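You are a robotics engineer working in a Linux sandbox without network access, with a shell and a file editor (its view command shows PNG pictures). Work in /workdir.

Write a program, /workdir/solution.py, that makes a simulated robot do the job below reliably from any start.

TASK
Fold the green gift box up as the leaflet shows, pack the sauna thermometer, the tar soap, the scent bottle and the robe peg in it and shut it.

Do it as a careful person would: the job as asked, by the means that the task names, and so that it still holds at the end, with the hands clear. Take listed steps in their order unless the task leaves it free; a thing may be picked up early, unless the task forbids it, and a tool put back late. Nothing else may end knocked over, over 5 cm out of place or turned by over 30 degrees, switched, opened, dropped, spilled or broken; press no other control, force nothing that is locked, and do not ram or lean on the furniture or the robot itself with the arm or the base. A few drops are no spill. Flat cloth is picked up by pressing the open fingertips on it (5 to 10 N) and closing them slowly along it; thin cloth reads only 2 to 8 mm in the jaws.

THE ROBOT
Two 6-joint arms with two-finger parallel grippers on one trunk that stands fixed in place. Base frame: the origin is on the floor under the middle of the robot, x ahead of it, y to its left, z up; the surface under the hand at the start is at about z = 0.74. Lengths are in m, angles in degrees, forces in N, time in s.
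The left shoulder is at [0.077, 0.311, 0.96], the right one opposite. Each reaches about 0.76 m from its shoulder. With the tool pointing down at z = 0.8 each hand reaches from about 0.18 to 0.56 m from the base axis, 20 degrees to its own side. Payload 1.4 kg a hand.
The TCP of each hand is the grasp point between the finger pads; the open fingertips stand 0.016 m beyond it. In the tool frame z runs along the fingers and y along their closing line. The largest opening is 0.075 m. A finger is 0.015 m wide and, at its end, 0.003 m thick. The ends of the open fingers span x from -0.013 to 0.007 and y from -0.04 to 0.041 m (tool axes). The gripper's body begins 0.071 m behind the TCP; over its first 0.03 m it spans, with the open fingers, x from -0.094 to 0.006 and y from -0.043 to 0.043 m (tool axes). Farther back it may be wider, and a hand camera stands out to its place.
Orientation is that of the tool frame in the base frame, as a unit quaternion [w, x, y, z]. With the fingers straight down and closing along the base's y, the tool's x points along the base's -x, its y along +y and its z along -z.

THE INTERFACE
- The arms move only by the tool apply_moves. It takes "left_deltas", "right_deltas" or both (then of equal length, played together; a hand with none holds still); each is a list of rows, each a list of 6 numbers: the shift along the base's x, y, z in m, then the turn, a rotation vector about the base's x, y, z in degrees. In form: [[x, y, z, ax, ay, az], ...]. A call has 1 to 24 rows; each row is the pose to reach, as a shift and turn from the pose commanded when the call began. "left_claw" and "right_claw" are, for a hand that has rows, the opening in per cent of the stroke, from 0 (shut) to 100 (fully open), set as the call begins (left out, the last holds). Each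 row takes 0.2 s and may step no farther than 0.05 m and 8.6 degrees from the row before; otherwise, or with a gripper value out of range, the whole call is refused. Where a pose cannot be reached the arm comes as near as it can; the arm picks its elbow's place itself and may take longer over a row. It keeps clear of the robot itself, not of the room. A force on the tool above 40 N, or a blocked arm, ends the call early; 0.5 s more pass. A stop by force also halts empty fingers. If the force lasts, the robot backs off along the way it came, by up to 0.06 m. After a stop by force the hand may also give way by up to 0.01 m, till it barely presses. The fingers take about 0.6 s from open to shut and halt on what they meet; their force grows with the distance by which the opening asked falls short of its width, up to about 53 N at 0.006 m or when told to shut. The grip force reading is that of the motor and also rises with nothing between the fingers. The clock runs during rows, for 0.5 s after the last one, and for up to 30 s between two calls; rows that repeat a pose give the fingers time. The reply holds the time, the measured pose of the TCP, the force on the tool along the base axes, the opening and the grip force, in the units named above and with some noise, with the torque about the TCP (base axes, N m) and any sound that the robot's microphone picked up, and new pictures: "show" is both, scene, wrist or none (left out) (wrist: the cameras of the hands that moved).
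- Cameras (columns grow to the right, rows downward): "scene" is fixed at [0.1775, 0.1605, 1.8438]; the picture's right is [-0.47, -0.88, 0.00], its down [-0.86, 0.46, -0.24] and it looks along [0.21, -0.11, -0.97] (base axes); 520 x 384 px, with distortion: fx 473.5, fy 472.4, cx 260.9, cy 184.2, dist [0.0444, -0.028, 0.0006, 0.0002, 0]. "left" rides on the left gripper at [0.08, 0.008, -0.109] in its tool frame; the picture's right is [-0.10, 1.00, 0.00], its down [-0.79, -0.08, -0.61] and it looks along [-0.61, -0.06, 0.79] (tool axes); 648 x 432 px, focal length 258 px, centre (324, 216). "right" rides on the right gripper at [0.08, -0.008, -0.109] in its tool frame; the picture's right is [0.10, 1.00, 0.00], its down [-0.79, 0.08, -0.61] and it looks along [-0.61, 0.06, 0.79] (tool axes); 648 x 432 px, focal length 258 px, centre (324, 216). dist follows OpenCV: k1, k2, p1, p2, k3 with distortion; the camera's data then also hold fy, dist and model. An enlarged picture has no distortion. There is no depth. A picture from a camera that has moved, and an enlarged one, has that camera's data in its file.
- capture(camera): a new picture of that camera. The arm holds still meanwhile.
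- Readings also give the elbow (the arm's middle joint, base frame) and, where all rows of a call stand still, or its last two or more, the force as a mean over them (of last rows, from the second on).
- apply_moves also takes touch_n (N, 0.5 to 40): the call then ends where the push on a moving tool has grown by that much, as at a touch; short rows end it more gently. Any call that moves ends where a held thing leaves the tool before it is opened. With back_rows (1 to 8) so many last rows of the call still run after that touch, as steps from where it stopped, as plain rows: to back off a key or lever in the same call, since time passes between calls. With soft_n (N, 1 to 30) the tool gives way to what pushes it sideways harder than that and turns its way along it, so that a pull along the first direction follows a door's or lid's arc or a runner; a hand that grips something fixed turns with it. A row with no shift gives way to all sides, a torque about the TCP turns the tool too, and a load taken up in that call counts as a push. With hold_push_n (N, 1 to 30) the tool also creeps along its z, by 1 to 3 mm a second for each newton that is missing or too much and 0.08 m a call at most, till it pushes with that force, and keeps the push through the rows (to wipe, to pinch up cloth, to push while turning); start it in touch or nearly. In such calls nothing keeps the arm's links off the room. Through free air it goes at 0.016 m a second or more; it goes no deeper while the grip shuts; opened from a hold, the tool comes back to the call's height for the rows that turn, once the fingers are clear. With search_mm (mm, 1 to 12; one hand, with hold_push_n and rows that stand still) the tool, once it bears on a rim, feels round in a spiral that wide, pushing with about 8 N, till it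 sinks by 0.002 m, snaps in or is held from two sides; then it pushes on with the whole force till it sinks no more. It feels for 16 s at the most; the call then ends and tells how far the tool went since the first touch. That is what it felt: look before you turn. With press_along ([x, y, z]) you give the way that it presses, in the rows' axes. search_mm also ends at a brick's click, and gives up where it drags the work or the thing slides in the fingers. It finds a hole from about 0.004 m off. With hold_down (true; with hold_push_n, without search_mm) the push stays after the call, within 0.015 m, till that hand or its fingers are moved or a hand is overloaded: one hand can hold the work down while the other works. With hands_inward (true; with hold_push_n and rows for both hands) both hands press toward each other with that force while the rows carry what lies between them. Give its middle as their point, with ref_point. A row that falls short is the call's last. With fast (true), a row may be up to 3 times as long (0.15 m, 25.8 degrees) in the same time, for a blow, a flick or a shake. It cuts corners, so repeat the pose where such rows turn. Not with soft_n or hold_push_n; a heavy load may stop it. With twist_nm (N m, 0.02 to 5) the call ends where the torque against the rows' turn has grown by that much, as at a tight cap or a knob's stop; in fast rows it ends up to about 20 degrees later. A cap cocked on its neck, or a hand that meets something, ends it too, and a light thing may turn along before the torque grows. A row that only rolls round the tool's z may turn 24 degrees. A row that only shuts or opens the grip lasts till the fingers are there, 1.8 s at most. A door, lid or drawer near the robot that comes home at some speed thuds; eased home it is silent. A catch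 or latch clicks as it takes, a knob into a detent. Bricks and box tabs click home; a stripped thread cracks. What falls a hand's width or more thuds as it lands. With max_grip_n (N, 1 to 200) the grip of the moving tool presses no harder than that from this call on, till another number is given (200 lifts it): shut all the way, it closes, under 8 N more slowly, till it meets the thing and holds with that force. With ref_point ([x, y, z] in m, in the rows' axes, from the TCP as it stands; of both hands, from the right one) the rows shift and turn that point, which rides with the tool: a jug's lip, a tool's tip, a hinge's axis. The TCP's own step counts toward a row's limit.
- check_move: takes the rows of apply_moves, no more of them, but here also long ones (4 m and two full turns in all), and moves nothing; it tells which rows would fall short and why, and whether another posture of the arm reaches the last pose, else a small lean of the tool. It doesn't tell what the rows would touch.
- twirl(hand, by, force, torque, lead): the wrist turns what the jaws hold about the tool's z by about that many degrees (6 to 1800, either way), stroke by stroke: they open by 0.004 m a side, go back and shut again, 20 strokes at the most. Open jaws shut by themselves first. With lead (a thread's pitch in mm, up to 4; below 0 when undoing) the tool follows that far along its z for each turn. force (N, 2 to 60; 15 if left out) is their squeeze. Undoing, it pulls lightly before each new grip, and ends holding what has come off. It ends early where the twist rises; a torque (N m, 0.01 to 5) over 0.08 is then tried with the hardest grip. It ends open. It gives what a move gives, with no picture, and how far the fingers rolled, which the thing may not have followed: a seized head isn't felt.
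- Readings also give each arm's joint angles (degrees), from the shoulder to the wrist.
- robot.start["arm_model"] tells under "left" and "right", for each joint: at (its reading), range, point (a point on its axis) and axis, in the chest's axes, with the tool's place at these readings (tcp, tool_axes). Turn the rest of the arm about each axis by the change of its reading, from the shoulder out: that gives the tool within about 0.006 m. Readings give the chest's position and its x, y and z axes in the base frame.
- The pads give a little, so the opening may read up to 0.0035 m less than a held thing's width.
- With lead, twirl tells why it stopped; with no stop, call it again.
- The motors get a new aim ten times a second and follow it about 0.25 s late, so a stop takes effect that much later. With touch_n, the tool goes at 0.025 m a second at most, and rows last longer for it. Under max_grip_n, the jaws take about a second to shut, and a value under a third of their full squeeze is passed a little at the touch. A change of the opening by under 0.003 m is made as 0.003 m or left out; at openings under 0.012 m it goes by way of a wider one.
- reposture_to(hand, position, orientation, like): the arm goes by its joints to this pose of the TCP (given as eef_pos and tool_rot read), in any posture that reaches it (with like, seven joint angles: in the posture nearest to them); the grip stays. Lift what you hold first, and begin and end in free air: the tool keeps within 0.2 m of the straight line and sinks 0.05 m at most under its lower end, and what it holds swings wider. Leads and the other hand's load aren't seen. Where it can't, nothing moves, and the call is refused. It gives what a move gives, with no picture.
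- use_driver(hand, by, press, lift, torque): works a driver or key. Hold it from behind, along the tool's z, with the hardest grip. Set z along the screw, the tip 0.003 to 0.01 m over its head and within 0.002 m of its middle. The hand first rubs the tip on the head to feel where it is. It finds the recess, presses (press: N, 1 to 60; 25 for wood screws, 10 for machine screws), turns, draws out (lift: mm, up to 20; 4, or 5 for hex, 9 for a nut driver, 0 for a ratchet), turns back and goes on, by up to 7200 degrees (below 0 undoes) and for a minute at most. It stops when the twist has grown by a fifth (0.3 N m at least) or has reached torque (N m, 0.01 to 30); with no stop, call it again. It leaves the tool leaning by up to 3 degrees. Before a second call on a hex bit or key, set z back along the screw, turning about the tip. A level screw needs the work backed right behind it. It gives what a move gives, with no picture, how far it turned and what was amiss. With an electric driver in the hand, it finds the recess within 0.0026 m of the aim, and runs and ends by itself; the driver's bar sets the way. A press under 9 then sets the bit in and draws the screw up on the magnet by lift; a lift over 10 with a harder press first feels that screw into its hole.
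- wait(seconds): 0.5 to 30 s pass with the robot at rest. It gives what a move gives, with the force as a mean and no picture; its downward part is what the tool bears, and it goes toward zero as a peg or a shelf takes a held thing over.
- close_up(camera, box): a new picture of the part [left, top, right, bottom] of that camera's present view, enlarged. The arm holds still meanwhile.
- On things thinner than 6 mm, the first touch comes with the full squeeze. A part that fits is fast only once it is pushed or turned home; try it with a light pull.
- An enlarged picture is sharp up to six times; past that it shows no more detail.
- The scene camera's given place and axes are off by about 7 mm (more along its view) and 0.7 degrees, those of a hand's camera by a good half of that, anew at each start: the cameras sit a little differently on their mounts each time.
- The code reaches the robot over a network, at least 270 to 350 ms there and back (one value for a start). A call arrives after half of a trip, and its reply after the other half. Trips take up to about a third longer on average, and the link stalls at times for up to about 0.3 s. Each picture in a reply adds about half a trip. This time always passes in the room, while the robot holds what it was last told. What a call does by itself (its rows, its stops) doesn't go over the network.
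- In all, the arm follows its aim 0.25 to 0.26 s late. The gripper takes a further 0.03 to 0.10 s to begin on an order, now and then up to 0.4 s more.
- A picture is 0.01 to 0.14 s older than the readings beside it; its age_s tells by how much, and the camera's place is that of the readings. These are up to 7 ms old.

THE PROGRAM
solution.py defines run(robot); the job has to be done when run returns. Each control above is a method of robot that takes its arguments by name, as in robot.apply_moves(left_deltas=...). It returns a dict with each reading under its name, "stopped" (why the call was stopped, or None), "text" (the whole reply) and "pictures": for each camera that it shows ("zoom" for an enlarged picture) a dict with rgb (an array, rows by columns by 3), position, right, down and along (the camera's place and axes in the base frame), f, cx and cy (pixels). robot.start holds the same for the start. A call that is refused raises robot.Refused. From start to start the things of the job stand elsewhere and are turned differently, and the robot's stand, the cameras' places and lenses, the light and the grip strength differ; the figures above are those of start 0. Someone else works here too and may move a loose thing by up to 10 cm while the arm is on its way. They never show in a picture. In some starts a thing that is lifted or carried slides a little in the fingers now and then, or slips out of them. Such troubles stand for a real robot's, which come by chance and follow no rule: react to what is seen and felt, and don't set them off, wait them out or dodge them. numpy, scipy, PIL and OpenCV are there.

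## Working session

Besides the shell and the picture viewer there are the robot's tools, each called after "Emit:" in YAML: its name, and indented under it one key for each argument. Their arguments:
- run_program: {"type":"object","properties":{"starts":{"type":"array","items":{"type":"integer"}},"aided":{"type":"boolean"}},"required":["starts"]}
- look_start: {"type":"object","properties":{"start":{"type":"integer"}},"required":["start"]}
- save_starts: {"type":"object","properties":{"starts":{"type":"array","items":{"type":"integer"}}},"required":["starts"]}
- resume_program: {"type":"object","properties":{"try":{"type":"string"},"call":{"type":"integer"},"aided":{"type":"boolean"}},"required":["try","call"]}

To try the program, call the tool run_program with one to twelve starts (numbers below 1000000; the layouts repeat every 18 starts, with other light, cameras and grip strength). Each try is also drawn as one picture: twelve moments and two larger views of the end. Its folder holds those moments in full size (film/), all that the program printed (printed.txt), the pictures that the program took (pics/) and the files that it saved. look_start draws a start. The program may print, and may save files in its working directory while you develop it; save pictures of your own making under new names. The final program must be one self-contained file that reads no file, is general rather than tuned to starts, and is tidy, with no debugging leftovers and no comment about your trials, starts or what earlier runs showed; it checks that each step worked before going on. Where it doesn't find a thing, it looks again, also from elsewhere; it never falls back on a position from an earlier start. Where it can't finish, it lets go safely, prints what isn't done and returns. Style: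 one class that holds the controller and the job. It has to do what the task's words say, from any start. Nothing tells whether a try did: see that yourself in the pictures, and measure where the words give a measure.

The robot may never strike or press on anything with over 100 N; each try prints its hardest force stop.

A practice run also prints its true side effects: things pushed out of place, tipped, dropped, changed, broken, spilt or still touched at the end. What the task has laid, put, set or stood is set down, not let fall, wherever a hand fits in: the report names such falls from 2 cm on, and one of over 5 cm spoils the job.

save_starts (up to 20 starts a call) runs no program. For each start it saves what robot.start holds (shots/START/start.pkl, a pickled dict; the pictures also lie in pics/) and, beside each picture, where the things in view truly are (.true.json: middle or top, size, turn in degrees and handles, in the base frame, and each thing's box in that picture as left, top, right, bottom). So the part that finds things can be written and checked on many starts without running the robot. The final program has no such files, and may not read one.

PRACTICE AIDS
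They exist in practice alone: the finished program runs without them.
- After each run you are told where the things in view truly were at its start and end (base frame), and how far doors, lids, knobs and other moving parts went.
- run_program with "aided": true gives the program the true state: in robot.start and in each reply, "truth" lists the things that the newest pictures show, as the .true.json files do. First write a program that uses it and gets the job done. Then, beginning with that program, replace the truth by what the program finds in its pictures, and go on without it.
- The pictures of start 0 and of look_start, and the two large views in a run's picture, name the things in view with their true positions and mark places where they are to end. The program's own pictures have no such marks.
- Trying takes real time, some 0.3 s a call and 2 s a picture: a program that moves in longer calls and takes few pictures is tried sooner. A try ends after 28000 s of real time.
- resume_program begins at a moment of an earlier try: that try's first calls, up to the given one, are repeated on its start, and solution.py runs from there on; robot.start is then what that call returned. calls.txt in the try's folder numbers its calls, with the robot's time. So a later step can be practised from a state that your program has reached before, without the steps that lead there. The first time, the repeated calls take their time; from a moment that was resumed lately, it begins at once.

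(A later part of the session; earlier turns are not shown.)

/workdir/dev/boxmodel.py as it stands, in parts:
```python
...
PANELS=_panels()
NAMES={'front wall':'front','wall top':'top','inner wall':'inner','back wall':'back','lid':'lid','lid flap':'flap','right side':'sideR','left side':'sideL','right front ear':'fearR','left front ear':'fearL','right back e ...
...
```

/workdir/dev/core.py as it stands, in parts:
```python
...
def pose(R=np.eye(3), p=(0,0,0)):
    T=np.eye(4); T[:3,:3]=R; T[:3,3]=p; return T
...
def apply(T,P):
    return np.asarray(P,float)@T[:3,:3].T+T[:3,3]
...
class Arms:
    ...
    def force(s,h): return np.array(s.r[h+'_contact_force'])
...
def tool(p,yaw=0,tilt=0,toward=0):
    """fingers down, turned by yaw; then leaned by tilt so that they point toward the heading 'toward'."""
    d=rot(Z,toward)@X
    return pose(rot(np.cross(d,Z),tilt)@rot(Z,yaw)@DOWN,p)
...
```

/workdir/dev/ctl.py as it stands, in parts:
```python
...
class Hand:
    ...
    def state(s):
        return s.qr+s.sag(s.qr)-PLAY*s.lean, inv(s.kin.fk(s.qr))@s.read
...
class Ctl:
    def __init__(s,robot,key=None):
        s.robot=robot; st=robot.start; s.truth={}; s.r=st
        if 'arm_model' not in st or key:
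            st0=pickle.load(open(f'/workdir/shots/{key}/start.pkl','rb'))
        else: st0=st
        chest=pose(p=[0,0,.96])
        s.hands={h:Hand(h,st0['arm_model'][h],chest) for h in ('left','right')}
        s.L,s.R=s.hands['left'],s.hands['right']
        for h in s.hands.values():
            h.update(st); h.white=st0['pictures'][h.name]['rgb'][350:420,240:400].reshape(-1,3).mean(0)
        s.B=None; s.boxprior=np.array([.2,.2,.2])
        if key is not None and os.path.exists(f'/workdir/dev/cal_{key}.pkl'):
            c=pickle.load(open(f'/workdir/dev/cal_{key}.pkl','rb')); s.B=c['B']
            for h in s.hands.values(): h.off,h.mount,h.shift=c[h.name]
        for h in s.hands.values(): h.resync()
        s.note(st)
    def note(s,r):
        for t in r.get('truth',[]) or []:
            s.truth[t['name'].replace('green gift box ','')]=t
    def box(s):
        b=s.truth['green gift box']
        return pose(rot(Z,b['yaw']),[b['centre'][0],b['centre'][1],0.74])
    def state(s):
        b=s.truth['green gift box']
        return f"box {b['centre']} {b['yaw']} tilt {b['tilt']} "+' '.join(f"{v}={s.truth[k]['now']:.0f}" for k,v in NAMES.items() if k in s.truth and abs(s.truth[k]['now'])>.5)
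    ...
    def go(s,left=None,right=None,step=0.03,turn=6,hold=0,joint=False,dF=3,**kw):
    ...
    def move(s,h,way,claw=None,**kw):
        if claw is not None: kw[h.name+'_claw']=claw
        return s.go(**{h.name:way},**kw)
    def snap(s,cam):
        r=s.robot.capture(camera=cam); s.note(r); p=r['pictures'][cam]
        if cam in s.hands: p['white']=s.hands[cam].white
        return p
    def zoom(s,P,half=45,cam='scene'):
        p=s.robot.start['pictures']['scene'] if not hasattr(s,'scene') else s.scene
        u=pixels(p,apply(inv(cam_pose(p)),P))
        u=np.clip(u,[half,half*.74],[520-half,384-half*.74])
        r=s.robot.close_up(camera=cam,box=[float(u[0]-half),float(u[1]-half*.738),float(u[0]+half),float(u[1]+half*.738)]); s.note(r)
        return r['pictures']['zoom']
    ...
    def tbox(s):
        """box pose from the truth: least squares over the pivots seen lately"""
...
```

Emit:
run_program:
  starts: [0]
  aided: true

```text
start 0: the program ran to its end; ended at 51 s after 152 calls; force stops 0; side effects: none; picture: runs/019_start0/film.png
truly, at the start (base frame, m): green gift box middle [0.347, 0.009, 0.741], turned -166.0 degrees; sauna thermometer middle [0.52, 0.206, 0.752], turned 115.0 degrees; green gift box inside top [0.348, 0.008, 0.743], turned -166.0 degrees; tar soap middle [0.466, 0.365, 0.752], turned -55.0 degrees; scent bottle middle [0.255, -0.38, 0.752], turned -120.0 degrees; robe peg middle [0.385, -0.379, 0.755], turned 104.0 degrees; green gift box lid middle [0.396, -0.191, 0.741], turned to 0.0 degrees (shut 90.0, open 0.0); green gift box right lid wing middle [0.285, -0.222, 0.741], turned to 0.0 degrees (shut 90.0, open 0.0); green gift box back wall middle [0.372, -0.094, 0.741], turned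 to -0.0 degrees (shut 90.0, open 0.0); green gift box right back ear middle [0.25, -0.123, 0.741], turned to 0.0 degrees (shut 90.0, open 0.0); green gift box lid flap middle [0.419, -0.284, 0.741], turned to 0.0 degrees (shut 90.0, open 0.0); green gift box left lid wing middle [0.509, -0.167, 0.741], turned to 0.0 degrees (shut 90.0, open 0.0); green gift box left back ear middle [0.494, -0.063, 0.741], turned to 0.0 degrees (shut 90.0, open 0.0); green gift box right side middle [0.225, -0.021, 0.741], turned to 0.0 degrees (shut 90.0, open 0.0); green gift box left side middle [0.469, 0.039, 0.741], turned to 0.0 degrees (shut 90.0, open 0.0); green gift box front wall middle [0.322, 0.112, 0.741], turned to -0.0 degrees (shut 90.0, open 0.0)
truly, at the end (base frame, m): green gift box middle [0.347, 0.009, 0.741], turned -166.0 degrees; sauna thermometer middle [0.52, 0.206, 0.752], turned 115.0 degrees; green gift box inside top [0.348, 0.008, 0.743], turned -166.0 degrees; tar soap middle [0.466, 0.365, 0.752], turned -55.0 degrees; scent bottle middle [0.255, -0.38, 0.752], turned -120.0 degrees; robe peg middle [0.385, -0.379, 0.755], turned 104.0 degrees; green gift box lid middle [0.396, -0.191, 0.741], turned to 0.0 degrees (shut 90.0, open 0.0); green gift box right lid wing middle [0.285, -0.222, 0.741], turned to 0.0 degrees (shut 90.0, open 0.0); green gift box back wall middle [0.372, -0.094, 0.741], turned to -0.0 degrees (shut 90.0, open 0.0); green gift box right back ear middle [0.25, -0.123, 0.741], turned to 0.0 degrees (shut 90.0, open 0.0); green gift box lid flap middle [0.419, -0.284, 0.741], turned to 0.0 degrees (shut 90.0, open 0.0); green gift box left lid wing middle [0.509, -0.167, 0.741], turned to 0.0 degrees (shut 90.0, open 0.0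); green gift box left back ear middle [0.494, -0.063, 0.741], turned to 0.0 degrees (shut 90.0, open 0.0); green gift box right side middle [0.225, -0.021, 0.741], turned to 0.0 degrees (shut 90.0, open 0.0); green gift box left side middle [0.469, 0.039, 0.741], turned to 0.0 degrees (shut 90.0, open 0.0); green gift box front wall middle [0.322, 0.112, 0.741], turned to -0.0 degrees (shut 90.0, open 0.0)
truly, parts that move: green gift box lid turns from 90 (shut) to 0 (open) degrees: 0 at the start, 0 to 0 on the way, 0 at the end; green gift box right lid wing turns from 90 (shut) to 0 (open) degrees: 0 at the start, 0 to 0 on the way, 0 at the end; green gift box back wall turns from 90 (shut) to 0 (open) degrees: -0 at the start, -0 to -0 on the way, -0 at the end; green gift box right back ear turns from 90 (shut) to 0 (open) degrees: 0 at the start, 0 to 0 on the way, 0 at the end; green gift box lid flap turns from 90 (shut) to 0 (open) degrees: 0 at the start, 0 to 0 on the way, 0 at the end; green gift box left lid wing turns from 90 (shut) to 0 (open) degrees: 0 at the start, 0 to 0 on the way, 0 at the end; green gift box left back ear turns from 90 (shut) to 0 (open) degrees: 0 at the start, 0 to 0 on the way, 0 at the end; green gift box right side turns from 90 (shut) to 0 (open) degrees: 0 at the start, 0 to 0 on the way, 0 at the end
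dict_keys(['stopped', 'text', 'every row is in reach', 'truth', 'pictures']) every row is in reach
0 [-10, 10, 10, 10, 10, 10, 10, 104, 106, 106]
45 [-10, 38, 42, 48, 51, 51, 51, 74, 75, 75]
90 [-10, 46, 52, 61, 66, 66, 66, 66, -1160, -1160]
135 [-10, 48, 65, 89, 112, 113, 113, 113, -1160, -1160]
-45 [-10, 38, 42, 48, 52, 52, 52, 74, 77, 78]
-90 [-10, 47, 53, 61, 66, 66, 66, 66, -1160, -1160]
-135 [-10, 48, 65, 89, 112, 113, 113, 113, -1160, -1160]
180 [-10, 33, 53, 80, 109, 110, 110, 110, 100, 96]
```

```bash
cd /workdir
cat > solution.py <<'E'
import sys; sys.path.insert(0,'/workdir/dev')
from ctl import *
def run(robot):
    C=Ctl(robot,'0'); L,R=C.L,C.R
    def W(x,y,z): return apply(C.B,[x,y,z])
    def rep(tag): 
        T=inv(C.B)@R.tip; w=R.width
        print(tag,'w',round(w*1000,1),'g',C.r['right_finger_force'],'in',(apply(T,[0,-w/2,0])*1000).round(1)[[0,2]],'out',(apply(T,[0,w/2,0])*1000).round(1)[[0,2]],(R.force@C.B[:3,:3]).round(0),C.state()[4:])
    def T(w,t,dz=0): return tool(P+[0,0,dz],104,t,14)@pose(p=[0,w/2,0])
    y=.06
    P=W(.085,y,.003)
    C.move(R,T(.072,3,.04),claw=.072/.075*100,joint=True)
    C.zoom(W(0.1,0,0),70); N=[0,0,-15]
    for k,a in enumerate((.016,.01,.007)):
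        C.B=C.tbox(); P=W(.1015-a,y,.003); th=np.radians(C.truth['right side']['now'])
        w=a+.0485*np.cos(th)
        C.move(R,[T(w+.008,3),(T(w+.008,3),N,P)],step=.01,claw=(w+.008)/.075*100,max_grip_n=200); rep('down')
        C.move(R,(T(w-.004,3),N,P),claw=0,max_grip_n=22,hold=3); rep('grip')
        for t in (-10,-22,-32):
            C.move(R,(T(R.width-.002,t),N,P),turn=4); rep(f'tilt {t}')
            if R.width<.01: break
        if R.width<.01: break
        C.move(R,(T(.07,-32),[0,0,-5],P),claw=93,hold=2); rep('open')
        C.move(R,(T(.07,3),[0,0,-5],P))
    C.zoom(W(.1,0,0.02)); C.snap('right')
    if C.truth['right side']['now']<30: return
    for t in (0,-10,-20,-30,-40):
        C.B=C.tbox(); P=W(.1,y,.004)
        C.move(R,(T(.003,t),[0,0,-5],P),claw=0,turn=4,hold=2); rep(f'fold {t}')
        C.move(R,(T(.05,0),[0,0,-5],P),claw=66,hold=1); rep('open')
    C.zoom(W(.1,0,0.02))
    C.r=robot.wait(seconds=20); C.note(C.r); rep('20s')
E
```

```text
(no output)
```

Emit:
run_program:
  starts: [0]
  aided: true

```text
start 0: the program ran to its end; ended at 12 s after 8 calls; force stops 0; side effects: wj box right side is still touched; picture: runs/020_start0/film.png
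truly, at the start (base frame, m): green gift box middle [0.347, 0.009, 0.741], turned -166.0 degrees; sauna thermometer middle [0.52, 0.206, 0.752], turned 115.0 degrees; green gift box inside top [0.348, 0.008, 0.743], turned -166.0 degrees; tar soap middle [0.466, 0.365, 0.752], turned -55.0 degrees; scent bottle middle [0.255, -0.38, 0.752], turned -120.0 degrees; robe peg middle [0.385, -0.379, 0.755], turned 104.0 degrees; green gift box lid middle [0.396, -0.191, 0.741], turned to 0.0 degrees (shut 90.0, open 0.0); green gift box right lid wing middle [0.285, -0.222, 0.741], turned to 0.0 degrees (shut 90.0, open 0.0); green gift box back wall middle [0.372, -0.094, 0.741], turned to -0.0 degrees (shut 90.0, open 0.0); green gift box right back ear middle [0.25, -0.123, 0.741], turned to 0.0 degrees (shut 90.0, open 0.0); green gift box lid flap middle [0.419, -0.284, 0.741], turned to 0.0 degrees (shut 90.0, open 0.0); green gift box left lid wing middle [0.509, -0.167, 0.741], turned to 0.0 degrees (shut 90.0, open 0.0); green gift box left back ear middle [0.494, -0.063, 0.741], turned to 0.0 degrees (shut 90.0, open 0.0); green gift box right side middle [0.225, -0.021, 0.741], turned to 0.0 degrees (shut 90.0, open 0.0); green gift box left side middle [0.469, 0.039, 0.741], turned to 0.0 degrees (shut 90.0, open 0.0); green gift box front wall middle [0.322, 0.112, 0.741], turned to -0.0 degrees (shut 90.0, open 0.0)
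truly, at the end (base frame, m): green gift box middle [0.344, 0.009, 0.741], turned -166.0 degrees; sauna thermometer middle [0.52, 0.206, 0.752], turned 115.0 degrees; green gift box inside top [0.344, 0.008, 0.743], turned -166.0 degrees; tar soap middle [0.466, 0.365, 0.752], turned -55.0 degrees; scent bottle middle [0.255, -0.38, 0.752], turned -120.0 degrees; robe peg middle [0.385, -0.379, 0.755], turned 104.0 degrees; green gift box right back ear middle [0.247, -0.123, 0.741], turned to 0.1 degrees (shut 90.0, open 0.0); green gift box right side middle [0.222, -0.021, 0.741], turned to 0.0 degrees (shut 90.0, open 0.0); green gift box back wall middle [0.369, -0.094, 0.742], turned to 0.1 degrees (shut 90.0, open 0.0); green gift box right lid wing middle [0.282, -0.222, 0.742], turned to 0.0 degrees (shut 90.0, open 0.0); green gift box right front ear middle [0.196, 0.083, 0.742], turned to 0.1 degrees (shut 90.0, open 0.0); green gift box lid middle [0.393, -0.191, 0.742], turned to -0.1 degrees (shut 90.0, open 0.0); green gift box front wall middle [0.318, 0.112, 0.742], turned to -0.0 degrees (shut 90.0, open 0.0); green gift box wall top middle [0.312, 0.138, 0.742], turned to -0.0 degrees (shut 90.0, open 0.0); green gift box left back ear middle [0.491, -0.063, 0.742], turned to 0.0 degrees (shut 90.0, open 0.0); green gift box left side middle [0.466, 0.039, 0.742], turned to -0.0 degrees (shut 90.0, open 0.0)
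truly, parts that move: green gift box lid turns from 90 (shut) to 0 (open) degrees: 0 at the start, -0.1 to 0 on the way, -0.1 at the end; green gift box right lid wing turns from 90 (shut) to 0 (open) degrees: 0 at the start, 0 to 0 on the way, 0 at the end; green gift box back wall turns from 90 (shut) to 0 (open) degrees: -0 at the start, -0 to 0.1 on the way, 0.1 at the end; green gift box right back ear turns from 90 (shut) to 0 (open) degrees: 0 at the start, 0 to 0.1 on the way, 0.1 at the end; green gift box lid flap turns from 90 (shut) to 0 (open) degrees: 0 at the start, 0 to 0 on the way, 0 at the end; green gift box left lid wing turns from 90 (shut) to 0 (open) degrees: 0 at the start, 0 to 0 on the way, 0 at the end; green gift box left back ear turns from 90 (shut) to 0 (open) degrees: 0 at the start, 0 to 0 on the way, 0 at the end; green gift box right side turns from 90 (shut) to 0 (open) degrees: 0 at the start, 0 to 0.1 on the way, 0 at the end
   TEXT ["right hand out of reach, approached as far as the arm can: row 17 (row 17: the arm would meet the robot's body; short by 0.01 m and 5.0 degrees)"]
   TEXT ["right hand out of reach, approached as far as the arm can: row 1 (row 1: the arm would meet the robot's body; short by 0.01 m and 1.0 degrees)"]
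down w 72.2 g 0.0 in [82.4 43.8] out [154.3  40.4] [0. 1. 2.] [0.347, 0.009, 0.741] -166.0 tilt 0 
   TEXT ["right hand out of reach, approached as far as the arm can: row 1 (row 1: the arm would meet the robot's body; short by 0.019 m and 2.0 degrees)"]
grip w 48.4 g 0.0 in [93.5 43. ] out [141.7  40.6] [0. 1. 1.] [0.347, 0.009, 0.741] -166.0 tilt 0 
tilt -10 w 11.3 g 0.1 in [112.5   1.7] out [123.5   4.1] [ 1.  0. 14.] [0.346, 0.009, 0.741] -166.0 tilt 0 
tilt -22 w 0.0 g 8.2 in [111.6   0.6] out [111.6   0.6] [ 5.  1. 13.] [0.344, 0.009, 0.741] -166.0 tilt 0
```

```bash
cd /workdir; cat $(ls -d runs/*/ | tail -1)printed.txt | cut -c1-200 | head -16
```

```text
   TEXT ["right hand out of reach, approached as far as the arm can: row 17 (row 17: the arm would meet the robot's body; short by 0.01 m and 5.0 degrees)"]
   TEXT ["right hand out of reach, approached as far as the arm can: row 1 (row 1: the arm would meet the robot's body; short by 0.01 m and 1.0 degrees)"]
down w 72.2 g 0.0 in [82.4 43.8] out [154.3  40.4] [0. 1. 2.] [0.347, 0.009, 0.741] -166.0 tilt 0 
   TEXT ["right hand out of reach, approached as far as the arm can: row 1 (row 1: the arm would meet the robot's body; short by 0.019 m and 2.0 degrees)"]
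grip w 48.4 g 0.0 in [93.5 43. ] out [141.7  40.6] [0. 1. 1.] [0.347, 0.009, 0.741] -166.0 tilt 0 
tilt -10 w 11.3 g 0.1 in [112.5   1.7] out [123.5   4.1] [ 1.  0. 14.] [0.346, 0.009, 0.741] -166.0 tilt 0 
tilt -22 w 0.0 g 8.2 in [111.6   0.6] out [111.6   0.6] [ 5.  1. 13.] [0.344, 0.009, 0.741] -166.0 tilt 0 
```

```bash
cd /workdir; cat > solution.py <<'E'
import sys; sys.path.insert(0,'/workdir/dev')
from ctl import *
def run(robot):
    C=Ctl(robot,'0'); R=C.L
    def W(x,y,z): return apply(C.B,[-x,y,z])
    def rep(tag): 
        T=inv(C.B)@R.tip; w=R.width
        print(tag,'w',round(w*1000,1),'g',C.r['left_finger_force'],'in',(apply(T,[0,-w/2,0])*1000).round(1)[[0,2]],'out',(apply(T,[0,w/2,0])*1000).round(1)[[0,2]],(R.force@C.B[:3,:3]).round(0),C.state()[4:])
    def T(w,t,dz=0): return tool(P+[0,0,dz],-76,t,-166)@pose(p=[0,w/2,0])
    y=-.05
    P=W(.085,y,.003)
    C.go(right=tool([.33,-.42,.95]),joint=True)
    C.move(R,T(.072,3,.04),claw=.072/.075*100,joint=True)
    C.zoom(W(0.1,0,0),70); N=[0,0,-15]
    for k,a in enumerate((.016,.01,.007)):
        C.B=C.tbox(); P=W(.1015-a,y,.003); th=np.radians(C.truth['left side']['now'])
        w=a+.0485*np.cos(th)
        C.move(R,[T(w+.008,3),(T(w+.008,3),N,P)],step=.01,claw=(w+.008)/.075*100,max_grip_n=200); rep('down')
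        C.move(R,(T(w-.004,3),N,P),claw=0,max_grip_n=22,hold=3); rep('grip')
        for t in (-10,-22,-32):
            C.move(R,(T(R.width-.002,t),N,P),turn=4); rep(f'tilt {t}')
            if R.width<.01: break
        if R.width<.01: break
        C.move(R,(T(.07,-32),[0,0,-5],P),claw=93,hold=2); rep('open')
        C.move(R,(T(.07,3),[0,0,-5],P))
    C.zoom(W(.1,0,0.02)); C.snap('left')
    if C.truth['left side']['now']<30: return
    for t in (0,-10,-20,-30,-40):
        C.B=C.tbox(); P=W(.1,y,.004)
        C.move(R,(T(.003,t),[0,0,-5],P),claw=0,turn=4,hold=2); rep(f'fold {t}')
        C.move(R,(T(.05,0),[0,0,-5],P),claw=66,hold=1); rep('open')
    C.zoom(W(.1,0,0.02))
    C.r=robot.wait(seconds=20); C.note(C.r); rep('20s')
E
```

```text
(no output)
```

Emit:
run_program:
  starts: [0]
  aided: true

```text
start 0: the program ran to its end; ended at 15 s after 8 calls; force stops 0; side effects: wj box left side is still touched; picture: runs/021_start0/film.png
truly, at the start (base frame, m): green gift box middle [0.347, 0.009, 0.741], turned -166.0 degrees; sauna thermometer middle [0.52, 0.206, 0.752], turned 115.0 degrees; green gift box inside top [0.348, 0.008, 0.743], turned -166.0 degrees; tar soap middle [0.466, 0.365, 0.752], turned -55.0 degrees; scent bottle middle [0.255, -0.38, 0.752], turned -120.0 degrees; robe peg middle [0.385, -0.379, 0.755], turned 104.0 degrees; green gift box lid middle [0.396, -0.191, 0.741], turned to 0.0 degrees (shut 90.0, open 0.0); green gift box right lid wing middle [0.285, -0.222, 0.741], turned to 0.0 degrees (shut 90.0, open 0.0); green gift box back wall middle [0.372, -0.094, 0.741], turned to -0.0 degrees (shut 90.0, open 0.0); green gift box right back ear middle [0.25, -0.123, 0.741], turned to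 0.0 degrees (shut 90.0, open 0.0); green gift box lid flap middle [0.419, -0.284, 0.741], turned to 0.0 degrees (shut 90.0, open 0.0); green gift box left lid wing middle [0.509, -0.167, 0.741], turned to 0.0 degrees (shut 90.0, open 0.0); green gift box left back ear middle [0.494, -0.063, 0.741], turned to 0.0 degrees (shut 90.0, open 0.0); green gift box right side middle [0.225, -0.021, 0.741], turned to 0.0 degrees (shut 90.0, open 0.0); green gift box left side middle [0.469, 0.039, 0.741], turned to 0.0 degrees (shut 90.0, open 0.0); green gift box front wall middle [0.322, 0.112, 0.741], turned to -0.0 degrees (shut 90.0, open 0.0)
truly, at the end (base frame, m): green gift box middle [0.343, 0.006, 0.742], turned -166.0 degrees; sauna thermometer middle [0.52, 0.206, 0.752], turned 115.0 degrees; green gift box inside top [0.343, 0.004, 0.743], turned -166.0 degrees; tar soap middle [0.466, 0.365, 0.752], turned -55.0 degrees; scent bottle middle [0.255, -0.38, 0.752], turned -120.0 degrees; robe peg middle [0.385, -0.379, 0.755], turned 104.0 degrees; green gift box left side middle [0.464, 0.037, 0.741], turned to -0.0 degrees (shut 90.0, open 0.0); green gift box left front ear middle [0.438, 0.141, 0.742], turned to 1.3 degrees (shut 90.0, open 0.0); green gift box front wall middle [0.317, 0.109, 0.742], turned to 0.2 degrees (shut 90.0, open 0.0); green gift box wall top middle [0.31, 0.135, 0.742], turned to -0.0 degrees (shut 90.0, open 0.0); green gift box left back ear middle [0.49, -0.065, 0.742], turned to 0.1 degrees (shut 90.0, open 0.0); green gift box inner wall middle [0.304, 0.161, 0.742], turned to -0.0 degrees (shut 90.0, open 0.0); green gift box back wall middle [0.368, -0.097, 0.742], turned to -0.0 degrees (shut 90.0, open 0.0); green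 gift box right side middle [0.221, -0.024, 0.742], turned to -0.0 degrees (shut 90.0, open 0.0); green gift box right front ear middle [0.195, 0.08, 0.742], turned to 0.0 degrees (shut 90.0, open 0.0); green gift box left lid wing middle [0.505, -0.169, 0.742], turned to 0.1 degrees (shut 90.0, open 0.0)
truly, parts that move: green gift box lid turns from 90 (shut) to 0 (open) degrees: 0 at the start, 0 to 0 on the way, 0 at the end; green gift box right lid wing turns from 90 (shut) to 0 (open) degrees: 0 at the start, 0 to 0 on the way, 0 at the end; green gift box back wall turns from 90 (shut) to 0 (open) degrees: -0 at the start, -0 to -0 on the way, -0 at the end; green gift box right back ear turns from 90 (shut) to 0 (open) degrees: 0 at the start, 0 to 0 on the way, 0 at the end; green gift box lid flap turns from 90 (shut) to 0 (open) degrees: 0 at the start, 0 to 0 on the way, 0 at the end; green gift box left lid wing turns from 90 (shut) to 0 (open) degrees: 0 at the start, 0 to 0.1 on the way, 0.1 at the end; green gift box left back ear turns from 90 (shut) to 0 (open) degrees: 0 at the start, 0 to 0.1 on the way, 0.1 at the end; green gift box right side turns from 90 (shut) to 0 (open) degrees: 0 at the start, 0 to 0 on the way, -0 at the end
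down w 71.8 g 0.0 in [-85.7   1.2] out [-157.5   -1.7] [ 4. -1. 18.] [0.347, 0.009, 0.741] -166.0 tilt 0 
grip w 38.6 g 7.2 in [-103.9    1.1] out [-142.5    0.6] [ 1. -2. 12.] [0.342, 0.006, 0.742] -166.0 tilt 0 sideL=2
tilt -10 w 0.0 g 10.8 in [-112.3    1.8] out [-112.3    1.8] [-4.  4.  8.] [0.343, 0.006, 0.742] -166.0 tilt 0 fearL=1
```

```bash
cd /workdir; cat $(ls -d runs/*/ | tail -1)printed.txt | cut -c1-200 | head -16
```

```text
down w 71.8 g 0.0 in [-85.7   1.2] out [-157.5   -1.7] [ 4. -1. 18.] [0.347, 0.009, 0.741] -166.0 tilt 0 
grip w 38.6 g 7.2 in [-103.9    1.1] out [-142.5    0.6] [ 1. -2. 12.] [0.342, 0.006, 0.742] -166.0 tilt 0 sideL=2
tilt -10 w 0.0 g 10.8 in [-112.3    1.8] out [-112.3    1.8] [-4.  4.  8.] [0.343, 0.006, 0.742] -166.0 tilt 0 fearL=1
```

```bash
cd /workdir; cat > dev/fold1.py <<'E'
from ctl import *
INV={v:k for k,v in NAMES.items()}
LEN={'sideL':.0485,'sideR':.0485,'flap':.0397,'wingL':.04,'wingR':.04,'inner':.0467,'top':.0534,'fearL':.0604,'fearR':.0604,'bearL':.0555,'bearR':.0555}
class Crease:
    def __init__(s,C,h,key,at,sg):
        """at: coordinate along the hinge (box x or y); sg: +1 if the tool's +y finger is the outer one"""
        s.C,s.h,s.key,s.at,s.sg=C,h,key,at,sg; s.L=LEN[key]; s.refresh()
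    def refresh(s):
        C=s.C; C.B=C.tbox(); par,pv,ax,_=PANELS[s.key]
        u=np.cross(ax,Z); p=pv*[1,1,0]+np.abs(ax)*s.at
        s.K=C.B@pose(np.stack([u,np.cross(Z,u),Z],1),p)
    def ang(s): return s.C.truth[INV[s.key]]['now']
    def P(s,x,z=.003): return apply(s.K,[x,0,z])
    def V(s,x,z): return s.K[:3,:3]@[x,0,z]
    def T(s,a,w,t,z=.003):
        """inner pad tip at -a; t>0: outer finger is lower"""
        R=s.K[:3,:3]@rot(Y,t)@np.stack([Y*s.sg,X*s.sg,-Z],1)
        return pose(R,s.P(-a,z))@pose(p=[0,s.sg*w/2,0])
    def rep(s,tag):
        h=s.h; T=inv(s.K)@h.tip; w=h.width; i=apply(T,[0,-s.sg*w/2,0])*1000; o=apply(T,[0,s.sg*w/2,0])*1000
        f=h.force@s.K[:3,:3]; tq=np.array(s.C.r[h.name+'_ft_torque'])@s.K[:3,1]
        b=(apply(inv(s.K),s.C.box()[:3,3])-apply(inv(s.K),s.C.B[:3,3]))[0]*1000
        print(f"{tag:8s} th {s.ang():5.1f} w {w*1000:.1f} g {s.C.r[h.name+'_finger_force']:.0f} in {i[0]:.1f},{i[2]:.1f} out {o[0]:.1f},{o[2]:.1f} t {np.degrees(np.arctan2(i[2]-o[2],o[0]-i[0])):.1f} F {f[0]:.0f},{f[2]:.0f} M {tq:.2f} box {b:.0f}")
E
cat > solution.py <<'E'
import sys; sys.path.insert(0,'/workdir/dev')
from fold1 import *
def run(robot):
    C=Ctl(robot,'0'); h=C.L
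    C.go(right=tool([.33,-.42,.95]),joint=True)
    K=Crease(C,h,'sideL',-.05,1)
    C.move(h,K.T(.014,.072,3,.04),claw=96,joint=True)
    C.zoom(K.P(0),70); N=[0,0,-15]; a=.014
    for G in (14,20,28):
        K.refresh(); P=K.P(-a); w=a+K.L
        C.move(h,K.T(a,w+.006,3,.015),claw=(w+.006)/.00075,max_grip_n=200)
        C.move(h,[K.T(a,w+.006,3),(K.T(a,w+.006,3),N,P)],step=.01); K.rep('down')
        C.move(h,(K.T(a,w-.002,3),N,P),claw=0,max_grip_n=7,hold=2); K.rep('grip')
        C.move(h,(K.T(a,h.width,-3),N,P),turn=4); K.rep('roll')
        C.move(h,(K.T(a,h.width,-6),N,P),max_grip_n=G); K.rep(f'G{G}')
        for t in (-14,-24,-34):
            if h.width<.03: break
            C.move(h,(K.T(a,h.width-.001,t),N,P),turn=4); K.rep(f'tilt {t}')
        if K.ang()>15: break
    C.move(h,(K.T(a,.07,t),[0,0,-5],P),claw=93,hold=2); K.rep('open')
E
```

```text
(no output)
```

Emit:
run_program:
  starts: [0]
  aided: true

```text
start 0: the program crashed; ended at 2 s after 1 calls; force stops 0; side effects: none; picture: runs/022_start0/film.png
truly, at the start (base frame, m): green gift box middle [0.347, 0.009, 0.741], turned -166.0 degrees; sauna thermometer middle [0.52, 0.206, 0.752], turned 115.0 degrees; green gift box inside top [0.348, 0.008, 0.743], turned -166.0 degrees; tar soap middle [0.466, 0.365, 0.752], turned -55.0 degrees; scent bottle middle [0.255, -0.38, 0.752], turned -120.0 degrees; robe peg middle [0.385, -0.379, 0.755], turned 104.0 degrees; green gift box lid middle [0.396, -0.191, 0.741], turned to 0.0 degrees (shut 90.0, open 0.0); green gift box right lid wing middle [0.285, -0.222, 0.741], turned to 0.0 degrees (shut 90.0, open 0.0); green gift box back wall middle [0.372, -0.094, 0.741], turned to -0.0 degrees (shut 90.0,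 open 0.0); green gift box right back ear middle [0.25, -0.123, 0.741], turned to 0.0 degrees (shut 90.0, open 0.0); green gift box lid flap middle [0.419, -0.284, 0.741], turned to 0.0 degrees (shut 90.0, open 0.0); green gift box left lid wing middle [0.509, -0.167, 0.741], turned to 0.0 degrees (shut 90.0, open 0.0); green gift box left back ear middle [0.494, -0.063, 0.741], turned to 0.0 degrees (shut 90.0, open 0.0); green gift box right side middle [0.225, -0.021, 0.741], turned to 0.0 degrees (shut 90.0, open 0.0); green gift box left side middle [0.469, 0.039, 0.741], turned to 0.0 degrees (shut 90.0, open 0.0); green gift box front wall middle [0.322, 0.112, 0.741], turned to -0.0 degrees (shut 90.0, open 0.0)
truly, at the end (base frame, m): green gift box middle [0.347, 0.009, 0.741], turned -166.0 degrees; sauna thermometer middle [0.52, 0.206, 0.752], turned 115.0 degrees; green gift box inside top [0.348, 0.008, 0.743], turned -166.0 degrees; tar soap middle [0.466, 0.365, 0.752], turned -55.0 degrees; scent bottle middle [0.255, -0.38, 0.752], turned -120.0 degrees; robe peg middle [0.385, -0.379, 0.755], turned 104.0 degrees; green gift box lid flap middle [0.419, -0.284, 0.741], turned to 0.0 degrees (shut 90.0, open 0.0); green gift box right lid wing middle [0.285, -0.222, 0.741], turned to 0.0 degrees (shut 90.0, open 0.0); green gift box lid middle [0.396, -0.191, 0.741], turned to 0.0 degrees (shut 90.0, open 0.0); green gift box right back ear middle [0.25, -0.123, 0.741], turned to 0.0 degrees (shut 90.0, open 0.0); green gift box left lid wing middle [0.509, -0.167, 0.741], turned to 0.0 degrees (shut 90.0, open 0.0); green gift box back wall middle [0.372, -0.094, 0.741], turned to -0.0 degrees (shut 90.0, open 0.0); green gift box inner wall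 middle [0.309, 0.165, 0.741], turned to -0.0 degrees (shut 90.0, open 0.0); green gift box wall top middle [0.316, 0.139, 0.741], turned to -0.0 degrees (shut 90.0, open 0.0); gift tag pack middle [0.705, 0.63, 0.76], turned -81.0 degrees; green gift box left front ear middle [0.444, 0.143, 0.741], turned to -0.0 degrees (shut 90.0, open 0.0)
truly, parts that move: green gift box lid turns from 90 (shut) to 0 (open) degrees: 0 at the start, 0 to 0 on the way, 0 at the end; green gift box right lid wing turns from 90 (shut) to 0 (open) degrees: 0 at the start, 0 to 0 on the way, 0 at the end; green gift box back wall turns from 90 (shut) to 0 (open) degrees: -0 at the start, -0 to -0 on the way, -0 at the end; green gift box right back ear turns from 90 (shut) to 0 (open) degrees: 0 at the start, 0 to 0 on the way, 0 at the end; green gift box lid flap turns from 90 (shut) to 0 (open) degrees: 0 at the start, 0 to 0 on the way, 0 at the end; green gift box left lid wing turns from 90 (shut) to 0 (open) degrees: 0 at the start, 0 to 0 on the way, 0 at the end; green gift box left back ear turns from 90 (shut) to 0 (open) degrees: 0 at the start, 0 to 0 on the way, 0 at the end; green gift box right side turns from 90 (shut) to 0 (open) degrees: 0 at the start, 0 to 0 on the way, 0 at the end
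Traceback (most recent call last):
  File "solution.py", line 7, in run
    C.move(h,K.T(.014,.072,3,.04),claw=96,joint=True)
    ~~~~~~^^^^^^^^^^^^^^^^^^^^^^^^^^^^^^^^^^^^^^^^^^^
  File "/workdir/dev/ctl.py", line 120, in move
    return s.go(**{h.name:way},**kw)
           ~~~~^^^^^^^^^^^^^^^^^^^^^
  File "/workdir/dev/ctl.py", line 101, in go
    if not q1[h][1]: raise RuntimeError(f'unreachable {h.name} {q1[h][0]}')
                     ^^^^^^^^^^^^^^^^^^^^^^^^^^^^^^^^^^^^^^^^^^^^^^^^^^^^^^
RuntimeError: unreachable left [ 27.7031  35.4781 103.1923  39.081   91.9749 118.    ]
```

```bash
cd /workdir; sed -i 's/u=np.cross(ax,Z)/u=np.cross(Z,ax)/' dev/fold1.py
```

```text
(no output)
```

Emit:
run_program:
  starts: [0]
  aided: true

```text
start 0: the program ran to its end; ended at 38 s after 21 calls; force stops 0; side effects: wj box is still touched; picture: runs/023_start0/film.png
truly, at the start (base frame, m): green gift box middle [0.347, 0.009, 0.741], turned -166.0 degrees; sauna thermometer middle [0.52, 0.206, 0.752], turned 115.0 degrees; green gift box inside top [0.348, 0.008, 0.743], turned -166.0 degrees; tar soap middle [0.466, 0.365, 0.752], turned -55.0 degrees; scent bottle middle [0.255, -0.38, 0.752], turned -120.0 degrees; robe peg middle [0.385, -0.379, 0.755], turned 104.0 degrees; green gift box lid middle [0.396, -0.191, 0.741], turned to 0.0 degrees (shut 90.0, open 0.0); green gift box right lid wing middle [0.285, -0.222, 0.741], turned to 0.0 degrees (shut 90.0, open 0.0); green gift box back wall middle [0.372, -0.094, 0.741], turned to -0.0 degrees (shut 90.0, open 0.0); green gift box right back ear middle [0.25, -0.123, 0.741], turned to 0.0 degrees (shut 90.0, open 0.0); green gift box lid flap middle [0.419, -0.284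, 0.741], turned to 0.0 degrees (shut 90.0, open 0.0); green gift box left lid wing middle [0.509, -0.167, 0.741], turned to 0.0 degrees (shut 90.0, open 0.0); green gift box left back ear middle [0.494, -0.063, 0.741], turned to 0.0 degrees (shut 90.0, open 0.0); green gift box right side middle [0.225, -0.021, 0.741], turned to 0.0 degrees (shut 90.0, open 0.0); green gift box left side middle [0.469, 0.039, 0.741], turned to 0.0 degrees (shut 90.0, open 0.0); green gift box front wall middle [0.322, 0.112, 0.741], turned to -0.0 degrees (shut 90.0, open 0.0)
truly, at the end (base frame, m): green gift box middle [0.349, 0.009, 0.741], turned -167.0 degrees; sauna thermometer middle [0.52, 0.206, 0.752], turned 115.0 degrees; green gift box inside top [0.35, 0.008, 0.743], turned -167.0 degrees; tar soap middle [0.466, 0.365, 0.752], turned -55.0 degrees; scent bottle middle [0.255, -0.38, 0.752], turned -120.0 degrees; robe peg middle [0.385, -0.379, 0.755], turned 104.0 degrees; green gift box left side middle [0.471, 0.039, 0.742], turned to 0.6 degrees (shut 90.0, open 0.0); green gift box left front ear middle [0.446, 0.143, 0.742], turned to 0.0 degrees (shut 90.0, open 0.0); green gift box front wall middle [0.325, 0.112, 0.742], turned to 0.0 degrees (shut 90.0, open 0.0); green gift box left back ear middle [0.496, -0.064, 0.742], turned to 0.0 degrees (shut 90.0, open 0.0); green gift box wall top middle [0.318, 0.139, 0.742], turned to -0.0 degrees (shut 90.0, open 0.0); green gift box inner wall middle [0.312, 0.165, 0.742], turned to -0.0 degrees (shut 90.0, open 0.0); green gift box back wall middle [0.374, -0.094, 0.741], turned to -0.0 degrees (shut 90.0, open 0.0); leaflet middle [0.702, 0.061, 0.873], turned -97.0 degrees; green gift box left lid wing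 middle [0.51, -0.167, 0.742], turned to 0.1 degrees (shut 90.0, open 0.0); green gift box right side middle [0.227, -0.02, 0.742], turned to 0.0 degrees (shut 90.0, open 0.0)
truly, parts that move: green gift box lid turns from 90 (shut) to 0 (open) degrees: 0 at the start, 0 to 0 on the way, 0 at the end; green gift box right lid wing turns from 90 (shut) to 0 (open) degrees: 0 at the start, 0 to 0 on the way, 0 at the end; green gift box back wall turns from 90 (shut) to 0 (open) degrees: -0 at the start, -0 to -0 on the way, -0 at the end; green gift box right back ear turns from 90 (shut) to 0 (open) degrees: 0 at the start, 0 to 0 on the way, 0 at the end; green gift box lid flap turns from 90 (shut) to 0 (open) degrees: 0 at the start, 0 to 0 on the way, 0 at the end; green gift box left lid wing turns from 90 (shut) to 0 (open) degrees: 0 at the start, 0 to 0.1 on the way, 0.1 at the end; green gift box left back ear turns from 90 (shut) to 0 (open) degrees: 0 at the start, 0 to 0 on the way, 0 at the end; green gift box right side turns from 90 (shut) to 0 (open) degrees: 0 at the start, 0 to 0 on the way, 0 at the end
down     th   0.0 w 67.9 g 0 in -13.3,1.3 out 54.6,-1.4 t 2.2 F 0,17 M -0.14 box -0
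grip     th   0.2 w 61.2 g 7 in -12.4,0.9 out 48.7,-1.6 t 2.3 F 4,12 M 0.45 box 2
roll     th   7.3 w 61.2 g 5 in -13.0,1.6 out 48.1,4.9 t -3.1 F 5,13 M 0.58 box 2
G14      th   0.0 w 46.4 g 0 in -9.0,1.6 out 37.1,6.3 t -5.9 F 3,12 M 0.34 box 1
tilt -14 th   0.0 w 21.5 g 0 in -7.1,2.2 out 13.8,7.1 t -13.3 F 3,12 M 0.14 box 3
down     th   0.1 w 67.9 g 0 in -13.1,0.9 out 54.7,-1.8 t 2.2 F -5,17 M -0.39 box -2
grip     th   0.1 w 58.1 g 5 in -11.1,1.0 out 46.9,-1.5 t 2.4 F 4,12 M 0.41 box 0
roll     th   7.1 w 55.4 g 6 in -10.1,1.3 out 45.2,4.8 t -3.6 F 2,13 M 0.40 box -1
G20      th   0.4 w 43.7 g 0 in -6.4,1.6 out 37.0,6.5 t -6.5 F 4,12 M 0.23 box -2
tilt -14 th   0.4 w 21.1 g 0 in -4.6,2.1 out 15.9,7.2 t -13.9 F 2,12 M 0.09 box 0
down     th   0.4 w 68.3 g 0 in -12.3,1.1 out 56.0,-1.5 t 2.2 F -4,16 M -0.14 box -4
grip     th   0.4 w 55.8 g 6 in -10.3,1.2 out 45.4,-1.3 t 2.6 F 5,13 M 0.25 box -2
roll     th   7.4 w 55.4 g 4 in -11.1,1.3 out 44.2,4.4 t -3.3 F 6,11 M 0.54 box -2
G28      th   0.6 w 5.9 g 0 in -0.6,1.4 out 5.3,1.8 t -4.4 F -3,12 M 0.02 box 0
open     th   0.6 w 69.0 g 0 in -5.1,3.6 out 61.3,22.2 t -15.6 F 5,1 M 0.09 box -1
```

```bash
cd /workdir; cat > solution.py <<'E'
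import sys; sys.path.insert(0,'/workdir/dev')
from fold1 import *
def run(robot):
    C=Ctl(robot,'0'); h=C.L
    C.go(right=tool([.33,-.42,.95]),joint=True)
    K=Crease(C,h,'sideL',-.05,1)
    C.move(h,K.T(.014,.072,3,.04),claw=96,joint=True)
    C.zoom(K.P(0),70); N=[0,0,-17]; a=.018
    for G,t0 in ((14,0),(18,0),(22,0),(22,-2),(28,-2)):
        K.refresh(); P=K.P(-a); w=a+K.L
        C.move(h,K.T(a,w+.006,3,.015),claw=(w+.006)/.00075,max_grip_n=200)
        C.move(h,[K.T(a,w+.006,3),(K.T(a,w+.006,3),N,P)],step=.01)
        C.move(h,(K.T(a,w,3),N,P),claw=0,max_grip_n=7,hold=2); K.rep('grip')
        C.move(h,(K.T(a,h.width,t0),N,P),turn=4); K.rep('roll')
        C.move(h,(K.T(a,h.width,t0),N,P),max_grip_n=G); K.rep(f'G{G}')
        for t in (-8,-16,-24,-34):
            if h.width<.04: break
            C.move(h,(K.T(a,h.width-.001,t),N,P),turn=4); K.rep(f'tilt {t}')
            if K.ang()<5: break
        if K.ang()>15: break
    C.move(h,(K.T(a,.07,t),[0,0,-5],P),claw=93,hold=2); K.rep('open')
E
```

```text
(no output)
```

Emit:
run_program:
  starts: [0]
  aided: true

```text
start 0: the program ran to its end; ended at 58 s after 32 calls; force stops 0; side effects: wj box is still touched; picture: runs/024_start0/film.png
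truly, at the start (base frame, m): green gift box middle [0.347, 0.009, 0.741], turned -166.0 degrees; sauna thermometer middle [0.52, 0.206, 0.752], turned 115.0 degrees; green gift box inside top [0.348, 0.008, 0.743], turned -166.0 degrees; tar soap middle [0.466, 0.365, 0.752], turned -55.0 degrees; scent bottle middle [0.255, -0.38, 0.752], turned -120.0 degrees; robe peg middle [0.385, -0.379, 0.755], turned 104.0 degrees; green gift box lid middle [0.396, -0.191, 0.741], turned to 0.0 degrees (shut 90.0, open 0.0); green gift box right lid wing middle [0.285, -0.222, 0.741], turned to 0.0 degrees (shut 90.0, open 0.0); green gift box back wall middle [0.372, -0.094, 0.741], turned to -0.0 degrees (shut 90.0, open 0.0); green gift box right back ear middle [0.25, -0.123, 0.741], turned to 0.0 degrees (shut 90.0, open 0.0); green gift box lid flap middle [0.419, -0.284, 0.741], turned to 0.0 degrees (shut 90.0, open 0.0); green gift box left lid wing middle [0.509, -0.167, 0.741], turned to 0.0 degrees (shut 90.0, open 0.0); green gift box left back ear middle [0.494, -0.063, 0.741], turned to 0.0 degrees (shut 90.0, open 0.0); green gift box right side middle [0.225, -0.021, 0.741], turned to 0.0 degrees (shut 90.0, open 0.0); green gift box left side middle [0.469, 0.039, 0.741], turned to 0.0 degrees (shut 90.0, open 0.0); green gift box front wall middle [0.322, 0.112, 0.741], turned to -0.0 degrees (shut 90.0, open 0.0)
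truly, at the end (base frame, m): green gift box middle [0.336, 0.002, 0.741], turned -165.0 degrees; sauna thermometer middle [0.52, 0.206, 0.752], turned 115.0 degrees; green gift box inside top [0.337, 0.0, 0.743], turned -165.0 degrees; tar soap middle [0.466, 0.365, 0.752], turned -55.0 degrees; scent bottle middle [0.255, -0.38, 0.752], turned -120.0 degrees; robe peg middle [0.385, -0.379, 0.755], turned 104.0 degrees; green gift box left side middle [0.457, 0.035, 0.742], turned to 0.6 degrees (shut 90.0, open 0.0); green gift box left front ear middle [0.429, 0.138, 0.742], turned to 0.2 degrees (shut 90.0, open 0.0); green gift box front wall middle [0.308, 0.104, 0.742], turned to 0.2 degrees (shut 90.0, open 0.0); green gift box wall top middle [0.301, 0.13, 0.742], turned to -0.0 degrees (shut 90.0, open 0.0); green gift box left back ear middle [0.485, -0.067, 0.742], turned to 0.2 degrees (shut 90.0, open 0.0); green gift box inner wall middle [0.294, 0.156, 0.742], turned to -0.0 degrees (shut 90.0, open 0.0); green gift box back wall middle [0.364, -0.1, 0.741], turned to 0.0 degrees (shut 90.0, open 0.0); leaflet middle [0.702, 0.061, 0.873], turned -97.0 degrees; green gift box right side middle [0.215, -0.032, 0.742], turned to 0.0 degrees (shut 90.0, open 0.0); green gift box right front ear middle [0.187, 0.072, 0.742], turned to 0.0 degrees (shut 90.0, open 0.0)
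truly, parts that move: green gift box lid turns from 90 (shut) to 0 (open) degrees: 0 at the start, 0 to 0 on the way, 0 at the end; green gift box right lid wing turns from 90 (shut) to 0 (open) degrees: 0 at the start, 0 to 0 on the way, 0 at the end; green gift box back wall turns from 90 (shut) to 0 (open) degrees: -0 at the start, -0 to -0 on the way, 0 at the end; green gift box right back ear turns from 90 (shut) to 0 (open) degrees: 0 at the start, 0 to 0 on the way, 0 at the end; green gift box lid flap turns from 90 (shut) to 0 (open) degrees: 0 at the start, 0 to 0 on the way, 0 at the end; green gift box left lid wing turns from 90 (shut) to 0 (open) degrees: 0 at the start, 0 to 0.1 on the way, 0.1 at the end; green gift box left back ear turns from 90 (shut) to 0 (open) degrees: 0 at the start, 0 to 0.2 on the way, 0.2 at the end; green gift box right side turns from 90 (shut) to 0 (open) degrees: 0 at the start, 0 to 0 on the way, 0 at the end
grip     th  -0.0 w 64.7 g 8 in -16.3,0.5 out 48.4,-2.0 t 2.2 F 2,14 M 0.30 box 1
roll     th   3.4 w 64.7 g 7 in -16.8,1.1 out 47.9,1.3 t -0.2 F 5,15 M 0.60 box 1
G14      th   4.0 w 60.1 g 11 in -13.3,0.8 out 46.8,1.8 t -1.0 F -0,13 M 0.45 box -0
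tilt -8  th  13.8 w 59.7 g 14 in -14.4,1.6 out 44.7,10.3 t -8.4 F 3,17 M 0.71 box -0
tilt -16 th   0.0 w 28.1 g 0 in -9.3,2.1 out 17.8,9.6 t -15.4 F 1,11 M 0.15 box 2
grip     th   0.0 w 61.6 g 8 in -13.8,0.8 out 47.7,-1.9 t 2.5 F 4,15 M 0.19 box 0
roll     th   4.3 w 61.2 g 6 in -13.8,1.0 out 47.4,2.0 t -0.9 F 4,15 M 0.62 box 0
G18      th   5.3 w 54.2 g 11 in -8.0,1.2 out 46.2,2.9 t -1.8 F 3,12 M 0.47 box 0
tilt -8  th   0.0 w 33.9 g 0 in -1.5,1.1 out 31.9,7.0 t -9.9 F 4,12 M 0.24 box -2
grip     th   0.1 w 58.9 g 4 in -13.2,0.7 out 45.7,-2.0 t 2.6 F 3,13 M 0.09 box -4
roll     th   4.2 w 54.2 g 8 in -12.4,0.9 out 41.8,1.6 t -0.7 F 3,15 M 0.54 box -4
G22      th   0.0 w 39.8 g 0 in -3.7,0.7 out 36.1,2.0 t -1.9 F 0,12 M 0.21 box -8
grip     th   0.3 w 55.4 g 9 in -12.2,0.7 out 43.1,-1.8 t 2.6 F -1,13 M 0.32 box -4
roll     th   6.5 w 55.4 g 8 in -13.7,1.0 out 41.6,3.5 t -2.6 F 3,16 M 0.56 box -4
G22      th   0.7 w 23.8 g 0 in -8.0,1.0 out 15.7,1.7 t -1.7 F 1,14 M 0.10 box -4
grip     th   0.2 w 61.6 g 3 in -13.7,0.7 out 47.9,-1.9 t 2.4 F 0,15 M 0.13 box -1
roll     th   6.7 w 60.1 g 6 in -14.2,1.3 out 45.9,4.0 t -2.5 F 3,15 M 0.63 box -1
G28      th   0.6 w 35.1 g 0 in -8.2,1.0 out 26.9,2.3 t -2.0 F 1,13 M 0.19 box -1
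open     th   0.6 w 69.0 g 0 in -9.6,3.3 out 58.3,15.1 t -9.9 F 4,2 M 0.17 box -1
```

```bash
cd /workdir; cat > solution.py <<'E'
import sys; sys.path.insert(0,'/workdir/dev')
from fold1 import *
def run(robot):
    C=Ctl(robot,'0'); h=C.L
    C.go(right=tool([.33,-.42,.95]),joint=True)
    K=Crease(C,h,'sideL',-.05,1)
    C.move(h,K.T(.014,.072,3,.04),claw=96,joint=True)
    C.zoom(K.P(0),70); a=.016
    for G,n,S in ((18,26,3),(20,30,5),(16,24,6),(22,30,3)):
        K.refresh(); P=K.P(-a); w=a+K.L; N=K.V(0,-n); NS=K.V(-S,-n)
        C.move(h,K.T(a,w+.006,3,.015),claw=(w+.006)/.00075,max_grip_n=200)
        C.move(h,[K.T(a,w+.006,3),(K.T(a,w+.006,3),N,P)],step=.01,dF=5)
        C.move(h,(K.T(a,w,3),N,P),claw=0,max_grip_n=7,hold=2); K.rep('grip')
        C.move(h,(K.T(a,h.width,1),NS,P),turn=4); K.rep('roll')
        C.move(h,(K.T(a,h.width,1),NS,P),max_grip_n=G); K.rep(f'G{G}')
        for t in (-8,-16,-24,-32):
            if h.width<.04 or C.r['stopped']: break
            C.move(h,(K.T(a,h.width-.001,t),NS,P),turn=4); K.rep(f'tilt {t}')
            if K.ang()<5: break
        if K.ang()>15: break
    C.move(h,(K.T(a,.07,t),[0,0,-5],P),claw=93,hold=2,dF=6); K.rep('open')
E
```

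```text
(no output)
```

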